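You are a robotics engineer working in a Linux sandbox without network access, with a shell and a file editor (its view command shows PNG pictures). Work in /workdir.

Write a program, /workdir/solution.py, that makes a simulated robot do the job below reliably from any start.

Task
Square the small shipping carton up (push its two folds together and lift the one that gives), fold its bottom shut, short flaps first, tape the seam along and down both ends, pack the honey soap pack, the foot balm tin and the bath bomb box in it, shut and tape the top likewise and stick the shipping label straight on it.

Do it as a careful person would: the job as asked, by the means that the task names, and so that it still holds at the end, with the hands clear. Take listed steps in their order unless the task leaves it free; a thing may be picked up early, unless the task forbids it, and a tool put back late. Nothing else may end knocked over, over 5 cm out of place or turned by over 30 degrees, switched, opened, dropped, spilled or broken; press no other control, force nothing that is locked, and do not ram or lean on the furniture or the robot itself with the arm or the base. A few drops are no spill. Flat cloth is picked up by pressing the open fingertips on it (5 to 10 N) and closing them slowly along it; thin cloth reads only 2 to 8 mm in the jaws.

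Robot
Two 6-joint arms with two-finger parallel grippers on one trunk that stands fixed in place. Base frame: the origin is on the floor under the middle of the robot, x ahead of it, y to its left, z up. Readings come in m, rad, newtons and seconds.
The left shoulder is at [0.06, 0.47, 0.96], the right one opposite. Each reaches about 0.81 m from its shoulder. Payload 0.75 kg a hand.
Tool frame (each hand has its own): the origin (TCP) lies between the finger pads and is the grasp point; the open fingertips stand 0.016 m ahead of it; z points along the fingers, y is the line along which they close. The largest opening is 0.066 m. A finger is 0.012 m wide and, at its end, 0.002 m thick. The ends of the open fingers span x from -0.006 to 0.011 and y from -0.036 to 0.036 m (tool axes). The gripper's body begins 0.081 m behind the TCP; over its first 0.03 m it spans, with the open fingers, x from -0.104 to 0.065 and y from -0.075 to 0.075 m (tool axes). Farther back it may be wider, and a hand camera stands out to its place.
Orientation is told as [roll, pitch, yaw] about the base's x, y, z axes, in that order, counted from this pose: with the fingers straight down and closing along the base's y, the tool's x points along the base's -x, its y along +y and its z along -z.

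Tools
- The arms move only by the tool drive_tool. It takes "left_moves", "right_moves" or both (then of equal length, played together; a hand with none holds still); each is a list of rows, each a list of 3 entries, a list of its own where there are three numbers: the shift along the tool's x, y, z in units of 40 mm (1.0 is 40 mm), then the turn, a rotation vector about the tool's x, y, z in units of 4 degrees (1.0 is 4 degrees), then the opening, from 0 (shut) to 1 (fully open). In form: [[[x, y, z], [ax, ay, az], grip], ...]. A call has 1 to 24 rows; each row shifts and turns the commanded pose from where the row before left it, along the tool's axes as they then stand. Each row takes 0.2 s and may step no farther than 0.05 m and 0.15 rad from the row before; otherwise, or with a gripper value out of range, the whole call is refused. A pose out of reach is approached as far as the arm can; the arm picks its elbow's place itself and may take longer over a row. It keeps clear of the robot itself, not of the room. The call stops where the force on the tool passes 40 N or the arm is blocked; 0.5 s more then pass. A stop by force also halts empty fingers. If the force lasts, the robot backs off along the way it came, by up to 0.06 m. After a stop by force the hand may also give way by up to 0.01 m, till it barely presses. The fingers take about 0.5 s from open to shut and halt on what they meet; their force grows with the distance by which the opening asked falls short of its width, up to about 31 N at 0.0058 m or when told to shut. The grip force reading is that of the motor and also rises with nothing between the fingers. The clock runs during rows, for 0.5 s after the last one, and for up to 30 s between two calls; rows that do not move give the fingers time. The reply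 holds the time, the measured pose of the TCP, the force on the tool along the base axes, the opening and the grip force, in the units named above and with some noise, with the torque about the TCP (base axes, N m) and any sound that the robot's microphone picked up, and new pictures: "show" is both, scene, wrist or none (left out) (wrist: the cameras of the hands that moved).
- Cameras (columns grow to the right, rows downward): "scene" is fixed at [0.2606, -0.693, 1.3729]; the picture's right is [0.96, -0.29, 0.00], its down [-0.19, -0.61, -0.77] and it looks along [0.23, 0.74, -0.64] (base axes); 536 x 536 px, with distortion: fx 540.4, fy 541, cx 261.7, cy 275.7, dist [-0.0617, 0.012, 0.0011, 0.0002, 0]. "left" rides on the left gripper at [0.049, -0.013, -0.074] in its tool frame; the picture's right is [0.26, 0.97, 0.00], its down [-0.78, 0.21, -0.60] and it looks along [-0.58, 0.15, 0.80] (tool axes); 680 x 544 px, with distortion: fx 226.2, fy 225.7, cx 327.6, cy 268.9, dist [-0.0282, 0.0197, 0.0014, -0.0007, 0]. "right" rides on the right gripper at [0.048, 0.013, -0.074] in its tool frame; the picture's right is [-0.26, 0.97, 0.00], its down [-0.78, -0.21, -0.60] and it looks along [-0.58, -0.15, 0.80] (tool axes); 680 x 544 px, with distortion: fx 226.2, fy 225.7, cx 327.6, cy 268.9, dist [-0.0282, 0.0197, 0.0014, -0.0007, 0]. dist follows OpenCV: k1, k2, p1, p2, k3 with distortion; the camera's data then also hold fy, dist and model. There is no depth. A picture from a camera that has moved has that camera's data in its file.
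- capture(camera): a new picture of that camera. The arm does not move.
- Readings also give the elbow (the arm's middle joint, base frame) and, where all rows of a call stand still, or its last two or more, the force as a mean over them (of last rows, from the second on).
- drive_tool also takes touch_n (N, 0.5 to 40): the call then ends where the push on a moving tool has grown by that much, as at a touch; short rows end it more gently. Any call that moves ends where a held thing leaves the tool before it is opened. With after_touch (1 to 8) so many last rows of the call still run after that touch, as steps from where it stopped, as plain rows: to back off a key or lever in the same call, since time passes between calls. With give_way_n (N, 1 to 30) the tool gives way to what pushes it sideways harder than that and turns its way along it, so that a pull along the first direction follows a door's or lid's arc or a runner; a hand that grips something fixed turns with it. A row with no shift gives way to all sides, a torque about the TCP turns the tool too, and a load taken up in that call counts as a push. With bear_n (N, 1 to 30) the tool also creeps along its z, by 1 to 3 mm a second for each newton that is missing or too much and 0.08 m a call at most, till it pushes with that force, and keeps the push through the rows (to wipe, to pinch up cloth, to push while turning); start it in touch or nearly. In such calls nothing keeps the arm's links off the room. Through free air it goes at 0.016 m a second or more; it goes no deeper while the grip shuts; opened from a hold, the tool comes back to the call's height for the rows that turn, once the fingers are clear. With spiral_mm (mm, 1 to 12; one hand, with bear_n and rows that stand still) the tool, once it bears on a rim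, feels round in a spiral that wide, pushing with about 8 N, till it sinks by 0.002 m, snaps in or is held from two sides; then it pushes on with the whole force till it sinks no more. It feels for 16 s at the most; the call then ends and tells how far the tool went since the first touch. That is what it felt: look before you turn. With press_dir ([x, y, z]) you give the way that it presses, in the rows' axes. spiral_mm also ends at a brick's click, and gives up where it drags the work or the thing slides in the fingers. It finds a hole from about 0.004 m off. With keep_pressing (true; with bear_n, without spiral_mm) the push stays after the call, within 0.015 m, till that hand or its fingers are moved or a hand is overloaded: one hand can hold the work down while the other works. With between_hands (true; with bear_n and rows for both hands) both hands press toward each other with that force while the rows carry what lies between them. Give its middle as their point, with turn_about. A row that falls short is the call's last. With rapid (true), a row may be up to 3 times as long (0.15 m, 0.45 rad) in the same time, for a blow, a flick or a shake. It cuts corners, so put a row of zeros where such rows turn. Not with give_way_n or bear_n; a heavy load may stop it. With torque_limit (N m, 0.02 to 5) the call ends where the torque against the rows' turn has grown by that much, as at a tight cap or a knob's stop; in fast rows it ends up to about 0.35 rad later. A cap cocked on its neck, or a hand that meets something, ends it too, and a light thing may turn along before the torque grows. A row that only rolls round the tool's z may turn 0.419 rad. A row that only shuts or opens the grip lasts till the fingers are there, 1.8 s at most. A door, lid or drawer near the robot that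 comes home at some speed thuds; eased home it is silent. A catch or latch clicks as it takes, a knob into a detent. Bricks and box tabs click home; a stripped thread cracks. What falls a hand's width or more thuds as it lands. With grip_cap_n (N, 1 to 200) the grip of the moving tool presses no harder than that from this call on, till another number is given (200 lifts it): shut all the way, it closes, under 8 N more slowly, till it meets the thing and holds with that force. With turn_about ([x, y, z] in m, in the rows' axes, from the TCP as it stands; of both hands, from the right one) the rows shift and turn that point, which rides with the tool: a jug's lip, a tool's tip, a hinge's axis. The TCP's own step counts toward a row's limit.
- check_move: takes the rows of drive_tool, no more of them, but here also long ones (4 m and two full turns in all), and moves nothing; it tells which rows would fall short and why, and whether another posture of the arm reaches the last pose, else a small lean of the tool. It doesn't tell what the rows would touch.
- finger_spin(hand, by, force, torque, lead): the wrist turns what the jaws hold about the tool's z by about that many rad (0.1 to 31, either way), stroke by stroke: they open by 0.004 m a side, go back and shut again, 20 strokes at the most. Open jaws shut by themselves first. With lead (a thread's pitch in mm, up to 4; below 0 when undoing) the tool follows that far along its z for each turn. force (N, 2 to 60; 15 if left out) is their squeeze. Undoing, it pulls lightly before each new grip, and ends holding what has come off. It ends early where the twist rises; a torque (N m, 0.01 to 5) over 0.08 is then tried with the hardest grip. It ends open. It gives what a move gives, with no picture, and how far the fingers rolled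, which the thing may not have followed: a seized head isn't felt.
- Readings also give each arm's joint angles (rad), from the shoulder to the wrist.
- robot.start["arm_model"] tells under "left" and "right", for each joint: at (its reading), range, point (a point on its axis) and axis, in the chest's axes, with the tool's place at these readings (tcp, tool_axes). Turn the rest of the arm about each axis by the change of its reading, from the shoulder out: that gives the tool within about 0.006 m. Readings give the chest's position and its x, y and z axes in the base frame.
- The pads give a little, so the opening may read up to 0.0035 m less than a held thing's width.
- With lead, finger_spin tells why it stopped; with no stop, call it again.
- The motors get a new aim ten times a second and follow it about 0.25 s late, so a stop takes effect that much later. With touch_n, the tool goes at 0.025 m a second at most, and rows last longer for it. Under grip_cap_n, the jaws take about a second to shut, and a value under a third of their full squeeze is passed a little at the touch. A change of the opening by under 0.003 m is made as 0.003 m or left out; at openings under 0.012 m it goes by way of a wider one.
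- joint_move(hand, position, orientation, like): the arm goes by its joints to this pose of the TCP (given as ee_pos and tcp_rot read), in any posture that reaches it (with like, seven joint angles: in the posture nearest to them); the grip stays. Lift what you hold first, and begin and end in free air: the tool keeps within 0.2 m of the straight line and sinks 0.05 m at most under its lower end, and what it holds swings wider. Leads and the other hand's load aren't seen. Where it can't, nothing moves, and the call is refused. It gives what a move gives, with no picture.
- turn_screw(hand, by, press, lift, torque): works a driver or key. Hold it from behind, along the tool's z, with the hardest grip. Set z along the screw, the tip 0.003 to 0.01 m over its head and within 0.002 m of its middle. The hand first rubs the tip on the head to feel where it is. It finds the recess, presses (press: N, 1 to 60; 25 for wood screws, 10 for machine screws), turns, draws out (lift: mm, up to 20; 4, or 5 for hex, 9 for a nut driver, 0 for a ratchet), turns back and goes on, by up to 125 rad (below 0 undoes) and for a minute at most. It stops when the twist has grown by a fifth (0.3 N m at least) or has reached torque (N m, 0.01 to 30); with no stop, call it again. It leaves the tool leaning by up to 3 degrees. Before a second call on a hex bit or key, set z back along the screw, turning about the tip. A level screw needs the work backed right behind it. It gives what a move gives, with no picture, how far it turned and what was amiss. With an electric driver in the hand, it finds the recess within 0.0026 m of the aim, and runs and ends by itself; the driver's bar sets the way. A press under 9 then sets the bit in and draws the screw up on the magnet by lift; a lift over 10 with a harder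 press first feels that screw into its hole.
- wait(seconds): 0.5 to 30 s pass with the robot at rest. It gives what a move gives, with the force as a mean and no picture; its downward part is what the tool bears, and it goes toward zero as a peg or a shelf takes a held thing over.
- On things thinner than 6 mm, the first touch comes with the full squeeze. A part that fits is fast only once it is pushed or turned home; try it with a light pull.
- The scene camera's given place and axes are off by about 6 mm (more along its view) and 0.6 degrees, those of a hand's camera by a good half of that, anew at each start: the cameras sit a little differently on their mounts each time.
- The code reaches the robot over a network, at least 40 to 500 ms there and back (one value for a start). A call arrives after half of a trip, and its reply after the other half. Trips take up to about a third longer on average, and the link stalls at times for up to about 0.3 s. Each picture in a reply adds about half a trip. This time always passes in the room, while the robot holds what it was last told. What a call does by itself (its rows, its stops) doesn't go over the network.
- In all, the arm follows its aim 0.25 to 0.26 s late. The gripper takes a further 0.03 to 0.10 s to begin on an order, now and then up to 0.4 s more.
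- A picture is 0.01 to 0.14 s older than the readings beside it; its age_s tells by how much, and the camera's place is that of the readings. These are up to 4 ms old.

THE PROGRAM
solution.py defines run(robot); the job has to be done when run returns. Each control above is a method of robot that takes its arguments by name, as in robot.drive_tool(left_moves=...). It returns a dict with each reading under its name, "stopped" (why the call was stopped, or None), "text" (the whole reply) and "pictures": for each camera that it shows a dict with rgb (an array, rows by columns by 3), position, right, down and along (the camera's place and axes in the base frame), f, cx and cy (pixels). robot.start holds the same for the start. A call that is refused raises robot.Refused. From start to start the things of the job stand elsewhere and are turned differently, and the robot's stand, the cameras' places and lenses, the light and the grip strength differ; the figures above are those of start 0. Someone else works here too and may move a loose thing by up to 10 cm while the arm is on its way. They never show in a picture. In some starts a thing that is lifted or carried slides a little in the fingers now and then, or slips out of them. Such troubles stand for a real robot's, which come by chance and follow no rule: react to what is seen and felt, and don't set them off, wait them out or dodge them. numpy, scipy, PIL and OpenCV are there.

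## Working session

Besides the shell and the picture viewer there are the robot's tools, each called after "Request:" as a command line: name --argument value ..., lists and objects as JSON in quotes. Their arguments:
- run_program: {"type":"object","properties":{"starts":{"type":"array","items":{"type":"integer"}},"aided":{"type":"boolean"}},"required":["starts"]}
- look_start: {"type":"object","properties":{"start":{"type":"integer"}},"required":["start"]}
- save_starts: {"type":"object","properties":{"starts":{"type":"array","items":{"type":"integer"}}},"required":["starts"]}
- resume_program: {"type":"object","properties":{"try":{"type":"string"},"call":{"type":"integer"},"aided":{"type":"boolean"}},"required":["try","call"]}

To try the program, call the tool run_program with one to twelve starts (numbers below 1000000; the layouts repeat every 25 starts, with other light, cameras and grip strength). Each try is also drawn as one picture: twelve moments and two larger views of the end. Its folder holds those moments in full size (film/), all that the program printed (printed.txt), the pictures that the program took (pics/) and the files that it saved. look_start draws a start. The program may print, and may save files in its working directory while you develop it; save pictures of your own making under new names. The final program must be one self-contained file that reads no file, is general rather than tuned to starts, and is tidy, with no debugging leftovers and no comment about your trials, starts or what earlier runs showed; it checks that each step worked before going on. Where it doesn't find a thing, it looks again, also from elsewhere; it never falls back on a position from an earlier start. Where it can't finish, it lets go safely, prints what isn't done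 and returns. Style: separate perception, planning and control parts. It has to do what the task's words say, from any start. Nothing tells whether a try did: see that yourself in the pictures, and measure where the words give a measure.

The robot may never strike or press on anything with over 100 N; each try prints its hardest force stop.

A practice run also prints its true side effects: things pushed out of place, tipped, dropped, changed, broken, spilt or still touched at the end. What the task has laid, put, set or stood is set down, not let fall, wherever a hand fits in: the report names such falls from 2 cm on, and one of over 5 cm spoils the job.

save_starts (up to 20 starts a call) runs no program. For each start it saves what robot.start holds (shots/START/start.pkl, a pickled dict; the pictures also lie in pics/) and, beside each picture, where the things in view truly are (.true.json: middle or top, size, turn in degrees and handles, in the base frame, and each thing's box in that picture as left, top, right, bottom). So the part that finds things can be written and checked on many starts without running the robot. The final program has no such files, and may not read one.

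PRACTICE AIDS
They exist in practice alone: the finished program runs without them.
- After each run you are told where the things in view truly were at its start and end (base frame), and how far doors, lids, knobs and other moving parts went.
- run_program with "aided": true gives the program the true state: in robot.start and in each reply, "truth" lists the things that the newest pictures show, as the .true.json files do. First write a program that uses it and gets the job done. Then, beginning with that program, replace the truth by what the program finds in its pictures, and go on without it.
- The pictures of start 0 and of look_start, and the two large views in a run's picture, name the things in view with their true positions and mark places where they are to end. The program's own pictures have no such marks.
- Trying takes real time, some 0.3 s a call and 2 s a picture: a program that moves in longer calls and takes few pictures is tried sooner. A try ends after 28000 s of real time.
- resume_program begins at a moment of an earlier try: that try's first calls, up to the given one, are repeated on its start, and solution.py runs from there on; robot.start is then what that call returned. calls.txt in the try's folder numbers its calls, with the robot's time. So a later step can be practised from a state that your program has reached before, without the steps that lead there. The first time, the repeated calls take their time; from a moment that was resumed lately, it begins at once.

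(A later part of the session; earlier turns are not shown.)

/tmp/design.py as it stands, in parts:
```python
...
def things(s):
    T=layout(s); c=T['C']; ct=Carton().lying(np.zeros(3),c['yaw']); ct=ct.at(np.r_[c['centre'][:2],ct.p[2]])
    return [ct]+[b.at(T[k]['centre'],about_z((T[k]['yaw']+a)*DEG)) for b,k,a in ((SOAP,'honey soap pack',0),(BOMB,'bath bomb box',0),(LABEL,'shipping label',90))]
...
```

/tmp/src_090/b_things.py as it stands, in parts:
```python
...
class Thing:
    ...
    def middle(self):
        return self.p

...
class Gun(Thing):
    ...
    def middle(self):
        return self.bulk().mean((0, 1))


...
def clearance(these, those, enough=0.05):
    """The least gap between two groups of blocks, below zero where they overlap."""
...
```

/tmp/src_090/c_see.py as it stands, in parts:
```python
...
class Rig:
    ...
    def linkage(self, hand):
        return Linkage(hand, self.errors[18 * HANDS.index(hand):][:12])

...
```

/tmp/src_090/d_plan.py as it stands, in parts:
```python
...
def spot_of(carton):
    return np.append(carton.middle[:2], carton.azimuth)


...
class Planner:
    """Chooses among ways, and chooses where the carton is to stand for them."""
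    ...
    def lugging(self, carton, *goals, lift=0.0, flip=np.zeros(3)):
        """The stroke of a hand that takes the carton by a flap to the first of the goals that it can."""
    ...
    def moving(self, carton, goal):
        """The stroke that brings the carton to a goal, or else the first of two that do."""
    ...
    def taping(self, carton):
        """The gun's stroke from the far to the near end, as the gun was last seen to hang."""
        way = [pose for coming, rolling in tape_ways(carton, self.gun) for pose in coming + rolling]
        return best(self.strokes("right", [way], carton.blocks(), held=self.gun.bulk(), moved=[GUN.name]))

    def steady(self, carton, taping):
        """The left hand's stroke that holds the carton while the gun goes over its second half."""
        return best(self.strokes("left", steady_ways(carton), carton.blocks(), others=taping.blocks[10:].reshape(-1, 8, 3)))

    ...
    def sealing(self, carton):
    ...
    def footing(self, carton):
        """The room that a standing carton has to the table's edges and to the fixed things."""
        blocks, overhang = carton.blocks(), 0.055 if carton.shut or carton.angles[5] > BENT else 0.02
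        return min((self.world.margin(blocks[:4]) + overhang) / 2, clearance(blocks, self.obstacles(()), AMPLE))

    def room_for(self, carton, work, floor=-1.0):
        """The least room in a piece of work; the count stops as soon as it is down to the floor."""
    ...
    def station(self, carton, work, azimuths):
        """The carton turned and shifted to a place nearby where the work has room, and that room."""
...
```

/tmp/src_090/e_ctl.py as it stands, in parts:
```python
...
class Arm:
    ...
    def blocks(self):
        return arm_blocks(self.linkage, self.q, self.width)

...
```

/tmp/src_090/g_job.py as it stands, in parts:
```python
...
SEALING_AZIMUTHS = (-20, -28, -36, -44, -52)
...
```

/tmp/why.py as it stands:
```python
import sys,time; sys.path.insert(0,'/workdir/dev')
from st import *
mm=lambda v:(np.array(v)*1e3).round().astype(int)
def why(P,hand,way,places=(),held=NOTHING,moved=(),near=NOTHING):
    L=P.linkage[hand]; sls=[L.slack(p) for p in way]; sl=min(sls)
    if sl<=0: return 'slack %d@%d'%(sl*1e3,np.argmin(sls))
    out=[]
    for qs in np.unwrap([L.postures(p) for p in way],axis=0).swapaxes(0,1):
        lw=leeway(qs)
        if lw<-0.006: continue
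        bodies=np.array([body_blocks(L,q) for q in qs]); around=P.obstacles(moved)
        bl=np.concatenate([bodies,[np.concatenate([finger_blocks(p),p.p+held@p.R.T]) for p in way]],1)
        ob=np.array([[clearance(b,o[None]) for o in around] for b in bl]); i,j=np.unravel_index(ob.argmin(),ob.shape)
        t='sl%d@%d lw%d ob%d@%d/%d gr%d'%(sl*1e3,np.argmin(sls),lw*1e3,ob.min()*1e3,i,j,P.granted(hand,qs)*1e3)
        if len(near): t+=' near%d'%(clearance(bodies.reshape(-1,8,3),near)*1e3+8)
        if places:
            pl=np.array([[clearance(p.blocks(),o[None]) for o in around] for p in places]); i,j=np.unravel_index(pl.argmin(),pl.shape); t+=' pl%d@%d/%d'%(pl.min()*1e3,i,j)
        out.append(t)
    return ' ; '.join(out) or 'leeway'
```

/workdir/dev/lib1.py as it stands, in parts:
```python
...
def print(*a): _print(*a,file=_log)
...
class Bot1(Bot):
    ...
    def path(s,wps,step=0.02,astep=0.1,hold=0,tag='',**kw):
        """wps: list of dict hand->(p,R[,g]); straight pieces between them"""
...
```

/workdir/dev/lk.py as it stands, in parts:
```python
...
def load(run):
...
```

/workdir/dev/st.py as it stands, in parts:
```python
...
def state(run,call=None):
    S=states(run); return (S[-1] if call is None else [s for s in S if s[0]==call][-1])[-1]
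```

```bash
cd /workdir && export OMP_NUM_THREADS=1 && cat > /tmp/c46.py <<'E'
import sys,time; sys.path.insert(0,'/workdir/dev')
from st import *
from g_job import *
S=state('090_start46'); S=S if isinstance(S,dict) else S[-1]
w=S['world']; p=Planner(w); c=w.carton; p.shunned=S['plan'].shunned; print(len(p.shunned),S['plan'].refused)
t=time.time(); print('here',p.room_for(c,p.sealing),p.footing(c))
g,r=p.station(c,p.sealing,SEALING_AZIMUTHS); print(spot_of(g),r,time.time()-t,[round(s.room,4) for s in p.sealing(g)],p.footing(g))
m=p.moving(c,g); print('moving',m.room,p.lugging(c,g).room,time.time()-t)
for n,t in w.things.items(): print(n,t.middle.round(3))
E
timeout 200 python3 /tmp/c46.py
```

```text
0 []
here -0.2877252078563999 0.009874436224497315
[  0.49   -0.118 -45.7  ] -0.00035171054606032183 1.9076931476593018 [0.012, np.float64(0.0055), np.float64(0.005), np.float64(0.0033)] -0.0006616819569289587
moving 0.012 0.012 2.1091160774230957
carton [ 0.474 -0.025  0.864]
honey soap pack [0.497 0.426 0.754]
bath bomb box [0.444 0.352 0.761]
label [0.615 0.244 0.815]
foot balm tin [0.596 0.427 0.755]
tape gun [ 0.624 -0.567  0.768]
feeder [0.615 0.244 0.815]
```

View /tmp/a.png

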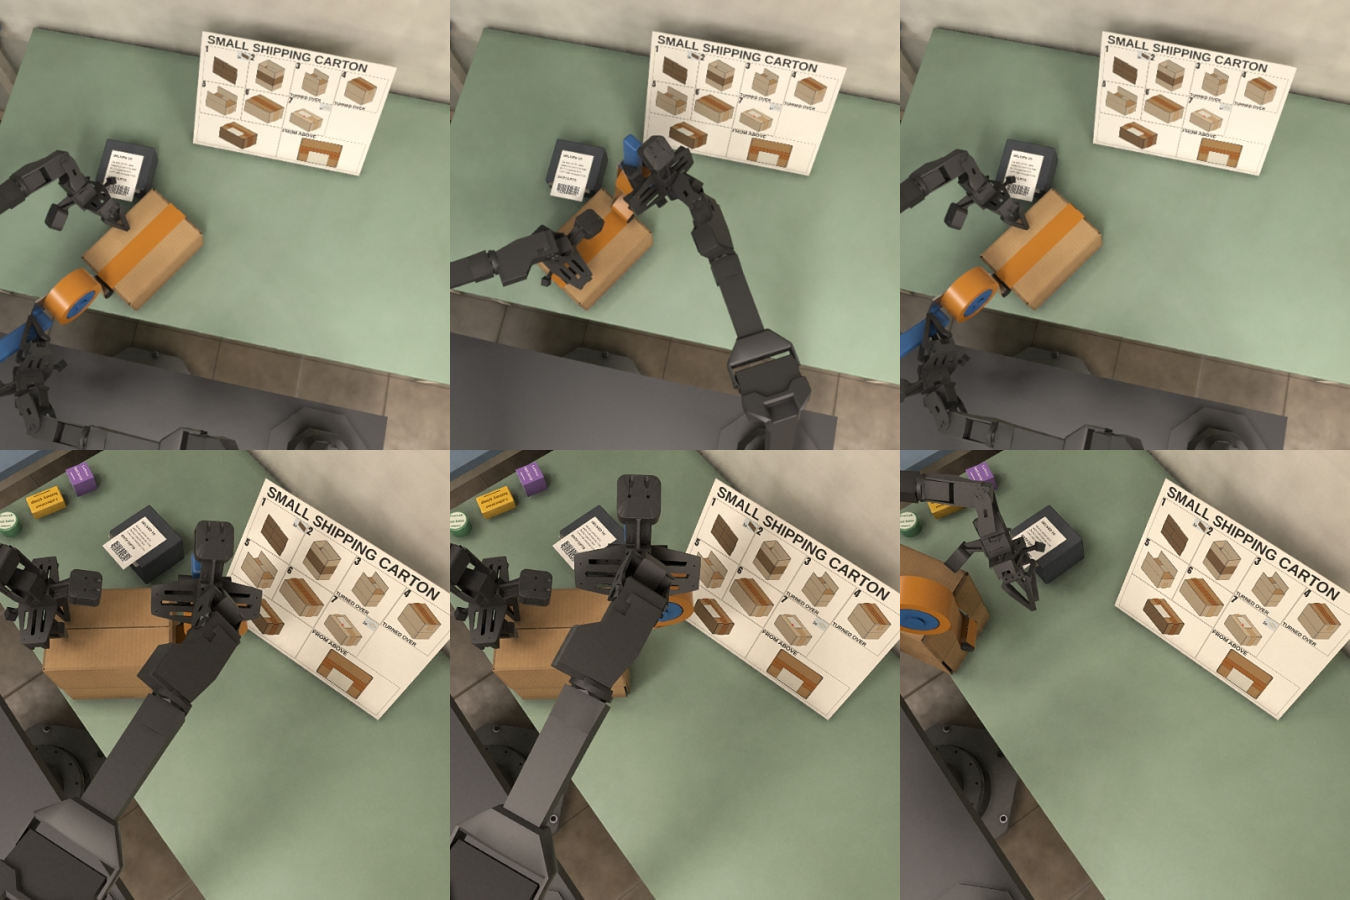

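```bash
cd /workdir && export OMP_NUM_THREADS=1 && cat > /tmp/c26.py <<'E'
import sys,time; sys.path.insert(0,'/workdir/dev'); sys.path.insert(0,'/tmp')
from st import *
from why import why
from g_job import *
for run,calls in (('090_start26',(1178,1281)),('090_start33',(678,))):
  for call in calls:
    S=state(run,call); w=S['world']; p=S['plan']; c=w.carton; gun=p.gun
    k=p.taping(c); print(run,call,'gun',gun.p.round(3),np.degrees(np.arctan2(gun.R[0,0],gun.R[2,0])).round(1),'room',k.room)
    L=p.linkage['right']; LL=p.linkage['left']
    st=p.steady(c,k)
    for i,(pose,q,b) in enumerate(zip(k.way,k.postures,k.blocks)):
        if i>=13 and i<20:
            print(i,(pose.p*1e3).round(),'z',pose.R[:,2].round(2),'x',pose.R[:,0].round(2),'q',(q/DEG).round(),'trunk',[int(1e3*clearance(x[None],TRUNK,0.2)) for x in b[:6]],'gun',int(1e3*clearance(b[6:],TRUNK,.2)),'left',int(1e3*clearance(b,st.blocks[-1],.2)), 'table',int(1e3*(b[...,2].min()-TABLE)))
print(JOINT_MIN/DEG,JOINT_MAX/DEG)
E
timeout 200 python3 /tmp/c26.py; grep -H "roll_end:229\|roller in hand" runs/090_*/log.txt runs/087_*/log.txt | awk '/roller in hand/{r=$5" "$6" "$7} /roll_end/{ if ($4 ~ /R\[[12]/ || $4 ~ /R\[3/) print $1,r,$3,$4,$5,$6,$7,$8,$9,$10,$12,$13,$14}' | cut -c6-150
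```

```text
090_start26 1178 gun [0.172 0.034 0.106] 56.6 room 0.012
13 [ 345.   41. 1060.] z [ 0.52  0.66 -0.54] x [-0.16 -0.55 -0.82] q [ 64.  14.  89. -25.  24.  21.] trunk [200, 200, 200, 200, 200, 195] gun 146 left 30 table 100
14 [ 271.   86. 1050.] z [ 0.71  0.55 -0.45] x [ 0.12 -0.72 -0.68] q [ 80.  21.  84. -64.  43.  43.] trunk [186, 183, 200, 200, 200, 190] gun 138 left 50 table 107
15 [ 204.  127. 1019.] z [ 0.8   0.49 -0.35] x [ 0.26 -0.8  -0.54] q [ 91.  33.  74. -74.  58.  43.] trunk [137, 151, 196, 175, 170, 169] gun 97 left 78 table 105
16 [189. 137. 975.] z [ 0.83  0.47 -0.3 ] x [ 0.31 -0.84 -0.46] q [ 93.  40.  73. -80.  62.  46.] trunk [87, 107, 172, 129, 122, 158] gun 74 left 78 table 80
17 [199. 130. 975.] z [ 0.83  0.47 -0.3 ] x [ 0.31 -0.84 -0.46] q [ 92.  38.  75. -81.  61.  47.] trunk [87, 107, 172, 129, 122, 162] gun 80 left 75 table 80
18 [199. 131. 916.] z [ 0.83  0.47 -0.3 ] x [ 0.31 -0.84 -0.46] q [ 92.  44.  77. -86.  60.  56.] trunk [28, 48, 113, 70, 63, 103] gun 34 left 78 table 21
19 [219. 119. 954.] z [ 0.74  0.53 -0.42] x [ 0.17 -0.75 -0.64] q [ 88.  34.  83. -78.  49.  60.] trunk [84, 87, 176, 114, 112, 165] gun 58 left 75 table 20
090_start26 1281 gun [0.178 0.034 0.084] 63.0 room 0.012
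13 [ 345.   45. 1055.] z [ 0.54  0.71 -0.45] x [-0.11 -0.47 -0.88] q [ 64.  13.  94. -46.  15.  42.] trunk [200, 200, 200, 200, 200, 191] gun 146 left 30 table 101
14 [ 274.   89. 1046.] z [ 0.69  0.62 -0.37] x [ 0.19 -0.66 -0.73] q [ 79.  20.  89. -77.  37.  56.] trunk [175, 176, 200, 199, 198, 191] gun 138 left 50 table 108
15 [ 208.  130. 1015.] z [ 0.77  0.57 -0.29] x [ 0.34 -0.75 -0.57] q [ 90.  31.  80. -83.  52.  52.] trunk [129, 141, 200, 165, 159, 177] gun 98 left 78 table 106
16 [193. 140. 973.] z [ 0.79  0.56 -0.25] x [ 0.39 -0.78 -0.49] q [ 92.  38.  79. -89.  56.  54.] trunk [80, 99, 167, 121, 113, 149] gun 75 left 78 table 80
17 [203. 133. 973.] z [ 0.79  0.56 -0.25] x [ 0.39 -0.78 -0.49] q [ 91.  37.  81. -90.  55.  55.] trunk [80, 99, 167, 121, 113, 149] gun 81 left 75 table 80
18 [203. 133. 914.] z [ 0.79  0.56 -0.25] x [ 0.39 -0.78 -0.49] q [ 91.  43.  82. -95.  56.  64.] trunk [21, 40, 108, 62, 54, 90] gun 34 left 78 table 21
19 [222. 122. 951.] z [ 0.72  0.6  -0.35] x [ 0.25 -0.69 -0.68] q [ 87.  34.  87. -90.  45.  72.] trunk [74, 75, 169, 103, 100, 147] gun 58 left 75 table 21
090_start33 678 gun [0.152 0.031 0.129] 46.3 room 0.012
13 [ 341.    1. 1130.] z [ 0.53  0.51 -0.68] x [-0.31 -0.63 -0.71] q [ 65.  10.  76. -21.  51.  13.] trunk [200, 200, 200, 200, 200, 200] gun 149 left 22 table 174
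14 [ 273.   51. 1119.] z [ 0.75  0.35 -0.57] x [-0.08 -0.8  -0.59] q [ 83.  20.  68. -52.  66.  24.] trunk [200, 200, 200, 200, 200, 186] gun 169 left 50 table 181
15 [ 210.   97. 1088.] z [ 0.85  0.27 -0.44] x [ 0.04 -0.88 -0.46] q [ 93.  34.  57. -64.  77.  25.] trunk [200, 200, 200, 200, 200, 143] gun 146 left 50 table 179
16 [ 196.  108. 1044.] z [ 0.9   0.24 -0.38] x [ 0.08 -0.92 -0.39] q [ 95.  39.  58. -70.  79.  28.] trunk [162, 185, 184, 200, 200, 137] gun 123 left 55 table 153
17 [ 206.  100. 1044.] z [ 0.9   0.24 -0.38] x [ 0.08 -0.92 -0.39] q [ 94.  37.  61. -71.  77.  29.] trunk [162, 185, 192, 200, 200, 147] gun 129 left 50 table 153
18 [206. 100. 985.] z [ 0.9   0.24 -0.38] x [ 0.08 -0.92 -0.39] q [ 94.  40.  67. -73.  74.  38.] trunk [103, 126, 184, 147, 141, 153] gun 88 left 54 table 94
19 [ 223.   88. 1023.] z [ 0.79  0.32 -0.53] x [-0.04 -0.83 -0.55] q [ 90.  30.  72. -62.  65.  39.] trunk [162, 168, 200, 195, 194, 174] gun 90 left 50 table 94
[-174.981 -103.992    2.005 -174.981 -104.966 -174.981] [174.981  69.958 177.961 174.981 125.993 174.981]
090_start25/log.txt: [173 34 97] #644 R[258 79 989] lag[-1 -1 -1] a1.7 F[-6 4 -2]
090_start25/log.txt: [167 34 111] #1152 R[223 164 919] lag[-5 -1 -4] a2.0 F[-6 3 -2]
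090_start26/log.txt: [171 34 103] #614 R[209 72 990] lag[-2 -0 -2] a1.5 F[-6 4 -1]
090_start26/log.txt: [172 34 106] #1210 R[185 142 947] lag[17 -13 -31] a4.9 F[-10 7 12]
090_start26/log.txt: [172 34 106] #1212 R[190 141 949] lag[12 -12 -33] a4.7 F[-11 7 13]
090_start26/log.txt: [178 34 84] #1314 R[188 146 946] lag[18 -14 -33] a5.2 F[-10 9 12]
090_start26/log.txt: [178 34 84] #1316 R[191 144 947] lag[15 -13 -34] a5.8 F[-11 7 14]
090_start26/log.txt: [182 34 77] #1408 R[189 147 945] lag[18 -12 -31] a5.1 F[-10 6 11]
090_start26/log.txt: [182 34 77] #1410 R[193 146 948] lag[14 -10 -34] a5.4 F[-11 7 14]
090_start26/log.txt: [174 34 99] #1563 R[200 166 949] lag[16 -12 -33] a4.9 F[-10 8 12]
090_start26/log.txt: [174 34 99] #1565 R[206 164 952] lag[11 -11 -36] a5.0 F[-11 7 14]
090_start26/log.txt: [179 33 89] #1657 R[201 169 950] lag[17 -12 -35] a4.8 F[-10 9 11]
090_start26/log.txt: [179 33 89] #1659 R[208 168 952] lag[10 -11 -37] a5.2 F[-9 7 14]
090_start27/log.txt: [140 31 141] #634 R[230 100 987] lag[-4 -0 -2] a1.3 F[-5 3 -2]
090_start27/log.txt: [139 31 147] #1152 R[182 149 915] lag[-3 -0 -1] a1.4 F[-5 3 -2]
090_start29/log.txt: [140 30 143] #652 R[276 84 986] lag[-4 -0 -1] a1.5 F[-5 4 -0]
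090_start29/log.txt: [159 28 119] #1263 R[234 101 910] lag[-5 1 -1] a2.0 F[-5 3 -1]
090_start32/log.txt: [143 34 145] #655 R[226 91 989] lag[-1 1 1] a1.3 F[-5 4 -1]
090_start32/log.txt: [142 33 145] #1172 R[186 126 916] lag[-3 -0 -0] a1.3 F[-5 3 -1]
090_start33/log.txt: [152 31 129] #711 R[252 76 986] lag[-28 11 -1] a3.3 F[0 -2 -2]
090_start33/log.txt: [152 31 129] #713 R[257 72 983] lag[-32 14 2] a3.9 F[0 1 -3]
090_start34/log.txt: [142 32 142] #758 R[283 88 989] lag[-4 1 -2] a1.4 F[-5 4 -1]
090_start34/log.txt: [143 31 141] #1280 R[239 115 912] lag[-5 2 2] a1.3 F[-4 1 -2]
090_start37/log.txt: [144 31 140] #633 R[222 91 987] lag[-4 0 -0] a1.4 F[-4 4 -2]
090_start37/log.txt: [143 32 138] #1155 R[178 145 915] lag[-4 0 -1] a1.6 F[-6 2 -1]
090_start43/log.txt: [143 31 139] #774 R[222 74 987] lag[-2 1 -1] a1.5 F[-4 4 -2]
090_start43/log.txt: [144 31 141] #1309 R[202 93 914] lag[-3 0 -0] a1.3 F[-5 4 0]
090_start45/log.txt: [137 33 147] #583 R[272 84 990] lag[-2 0 -1] a1.5 F[-4 5 -0]
090_start45/log.txt: [141 34 141] #1105 R[244 120 916] lag[-3 -0 -1] a1.4 F[-5 4 -2]
090_start48/log.txt: [143 32 139] #917 R[162 31 985] lag[-7 1 2] a1.5 F[-2 2 -2]
090_start48/log.txt: [143 32 139] #919 R[168 31 985] lag[-13 1 2] a1.7 F[-4 3 -1]
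090_start48/log.txt: [142 32 142] #1019 R[159 42 991] lag[-4 -0 -3] a1.3 F[-5 5 -1]
090_start48/log.txt: [146 32 141] #1682 R[197 36 916] lag[-4 1 -1] a1.5 F[-3 5 -1]
```

```bash
cd /workdir && export OMP_NUM_THREADS=1 && cat > /tmp/fp.py <<'E'
import json,glob,numpy as np,cv2
out=[]
for f in glob.glob('/workdir/runs/090_start26/pics/*.json')+glob.glob('/workdir/runs/090_start48/pics/*.json')+glob.glob('/workdir/runs/090_start33/pics/*.json')+glob.glob('/workdir/runs/090_start29/pics/*.json'):
    if 'true' in f: continue
    j=json.load(open(f))
    if 'position' not in j: continue
    d=np.array([0,0.03,0.9])-j['position']; z=d@j['along']
    if z>0.1:
        u,v=d@j['right']/z,d@j['down']/z
        if abs(u)<1.3 and -1.1<v<1.0: out.append((np.hypot(u,v+0.3),f,u,v,j))
out.sort(key=lambda o:o[0]); print(len(out))
ims=[];seen=[]
for s,f,u,v,j in out:
    if any(np.linalg.norm(np.array(j['position'])-p)<0.06 for p in seen): continue
    seen.append(np.array(j['position'])); im=cv2.imread(f[:-5]+'.png'); im=cv2.resize(im,(680,544)); print(f,np.round(j['position'],2))
    for P,c in (([0,0,0.833],(0,0,255)),([0,0,0.96],(0,255,0)),([0.1,0.11,0.833],(255,0,0))):
        d=np.array(P)-j['position']; z=d@j['along']; cv2.circle(im,(int(j['cx']+j['f']*(d@j['right'])/z),int(j['cy']+j['f']*(d@j['down'])/z)),4,c,-1)
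    ims.append(im)
    if len(ims)==4: break
while len(ims)<4: ims.append(np.zeros((544,680,3),np.uint8))
cv2.imwrite('/tmp/a.png',np.vstack([np.hstack(ims[:2]),np.hstack(ims[2:])]))
E
python3 /tmp/fp.py
```

```text
430
/workdir/runs/090_start48/pics/036_left.json [0.47 0.16 1.05]
/workdir/runs/090_start48/pics/071_right.json [ 0.47 -0.16  1.05]
/workdir/runs/090_start29/pics/899_left.json [0.44 0.1  1.02]
/workdir/runs/090_start48/pics/816_right.json [ 0.27 -0.34  1.  ]
```

View /tmp/a.png

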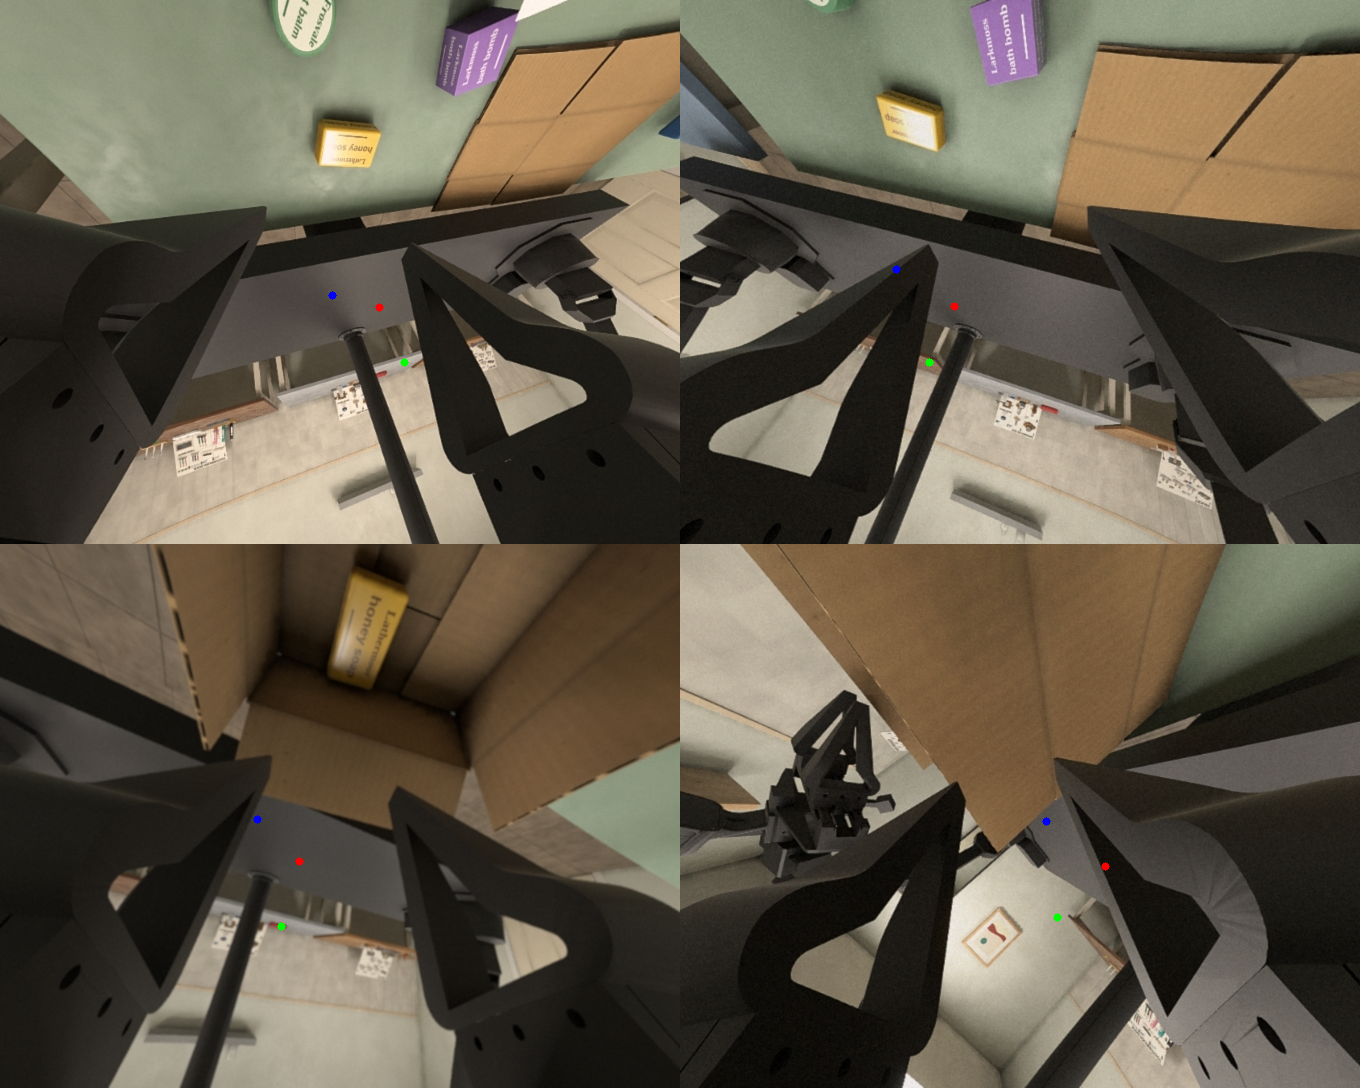

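```bash
cd /workdir && export OMP_NUM_THREADS=1 && grep -n "^GUN\b\|^GUN_FROM\|^GUN =" -A9 src/b_things.py | head -50; cat > /tmp/tri.py <<'E'
import json,numpy as np,cv2
for f,px in (('090_start48/pics/036_left',[(352,333),(422,540)]),('090_start48/pics/071_right',[(286,331),(205,540)]),('090_start29/pics/899_left',[(263,333),(197,540)])):
    j=json.load(open(f'/workdir/runs/{f}.json'))
    for k,(u,v) in enumerate(px):
        d=np.array(j['along'])+(u-j['cx'])/j['f']*np.array(j['right'])+(v-j['cy'])/j['f']*np.array(j['down']); p=np.array(j['position'])
        t=(0.833-p[2])/d[2] if k==0 else (x0-p[0])/d[0]; P=p+t*d; x0=P[0]; print(f,P.round(3))
ims=[cv2.imread(f'/workdir/runs/090_start26/{n}.png') for n in ('pics/1209_scene','pics/1313_scene')]+[cv2.imread('/workdir/runs/090_start25/pics/'+n) for n in sorted(__import__('os').listdir('/workdir/runs/090_start25/pics')) if n.endswith('scene.png') and 1148<=int(n.split('_')[0])<=1152][-1:]
cv2.imwrite('/tmp/a.png',np.hstack([cv2.resize(im[230:500,0:200],None,fx=2.5,fy=2.5,interpolation=cv2.INTER_CUBIC) for im in ims]))
E
python3 /tmp/tri.py
```

```text
238:GUN = Gun("tape gun", ("blue", "tape"), [HANDLE, *(ROLL.shape + ROLL_IN_GUN)], cover=SIDE_PLATE)
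239-BARE_HANDLE = Thing("tape gun", ("blue",), [HANDLE - HANDLE.mean(0)], 180)
240-HUB = [part + ROLL_IN_GUN for z in ((-25, -24), (24, 25)) for part in drum(0, 0, 37, z)]
241-BLUE_OF_GUN = Gun(GUN.name, ("blue",), [HANDLE, *HUB], cover=[*SIDE_PLATE, *(drum(0, 0, 50, (-21, 21)) + ROLL_IN_GUN)])
242:GUN_FROM_AHEAD = Gun(GUN.name, GUN.colours, [*GUN.shape, STRIP, *drum(0, 0, 12, (-24, 24))])
243-GUN_BULK = np.array([HANDLE, box((-55, 12), (-12, 30), (-29, 29)), box((-175, -55), (-5, 112), (-29, 26))])
244-
245-LEAFLET = Thing("leaflet", ("white", "card", "tape"),
246-                [block(np.array([0, 0, 0.1325]), 0.21 * Y, np.array([0.07, 0, 0.1325]), np.array([0.001, 0, -0.0005]))], 0)
247-
248-# The robot: a hand's body in tool axes, and the trunk with the arms' pedestals.
249-HAND_BODY = np.array([box((-22, 22), (-75, 75), (-90, -65)), box((40, 65), (-25, 25), (-88, -60)),
250-                      box((-108, -60), (-22, 22), (-125, -78)), box((-60, 40), (-20, 20), (-120, -80)),
251-                      box((-35, 35), (-35, 35), (-230, -90))])
090_start48/pics/036_left [-0.11   0.061  0.833]
090_start48/pics/036_left [-0.11   0.062  1.203]
090_start48/pics/071_right [-0.131 -0.013  0.833]
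090_start48/pics/071_right [-0.131 -0.015  1.221]
090_start29/pics/899_left [-0.18   0.045  0.833]
090_start29/pics/899_left [-0.18   0.028  1.203]
[ WARN:0@0.018] global loadsave.cpp:275 findDecoder imread_('/workdir/runs/090_start26/pics/1209_scene.png'): can't open/read file: check file path/integrity
[ WARN:0@0.018] global loadsave.cpp:275 findDecoder imread_('/workdir/runs/090_start26/pics/1313_scene.png'): can't open/read file: check file path/integrity
Traceback (most recent call last):
  File "/tmp/tri.py", line 8, in <module>
    cv2.imwrite('/tmp/a.png',np.hstack([cv2.resize(im[230:500,0:200],None,fx=2.5,fy=2.5,interpolation=cv2.INTER_CUBIC) for im in ims]))
                                                   ~~^^^^^^^^^^^^^^^
TypeError: 'NoneType' object is not subscriptable
```

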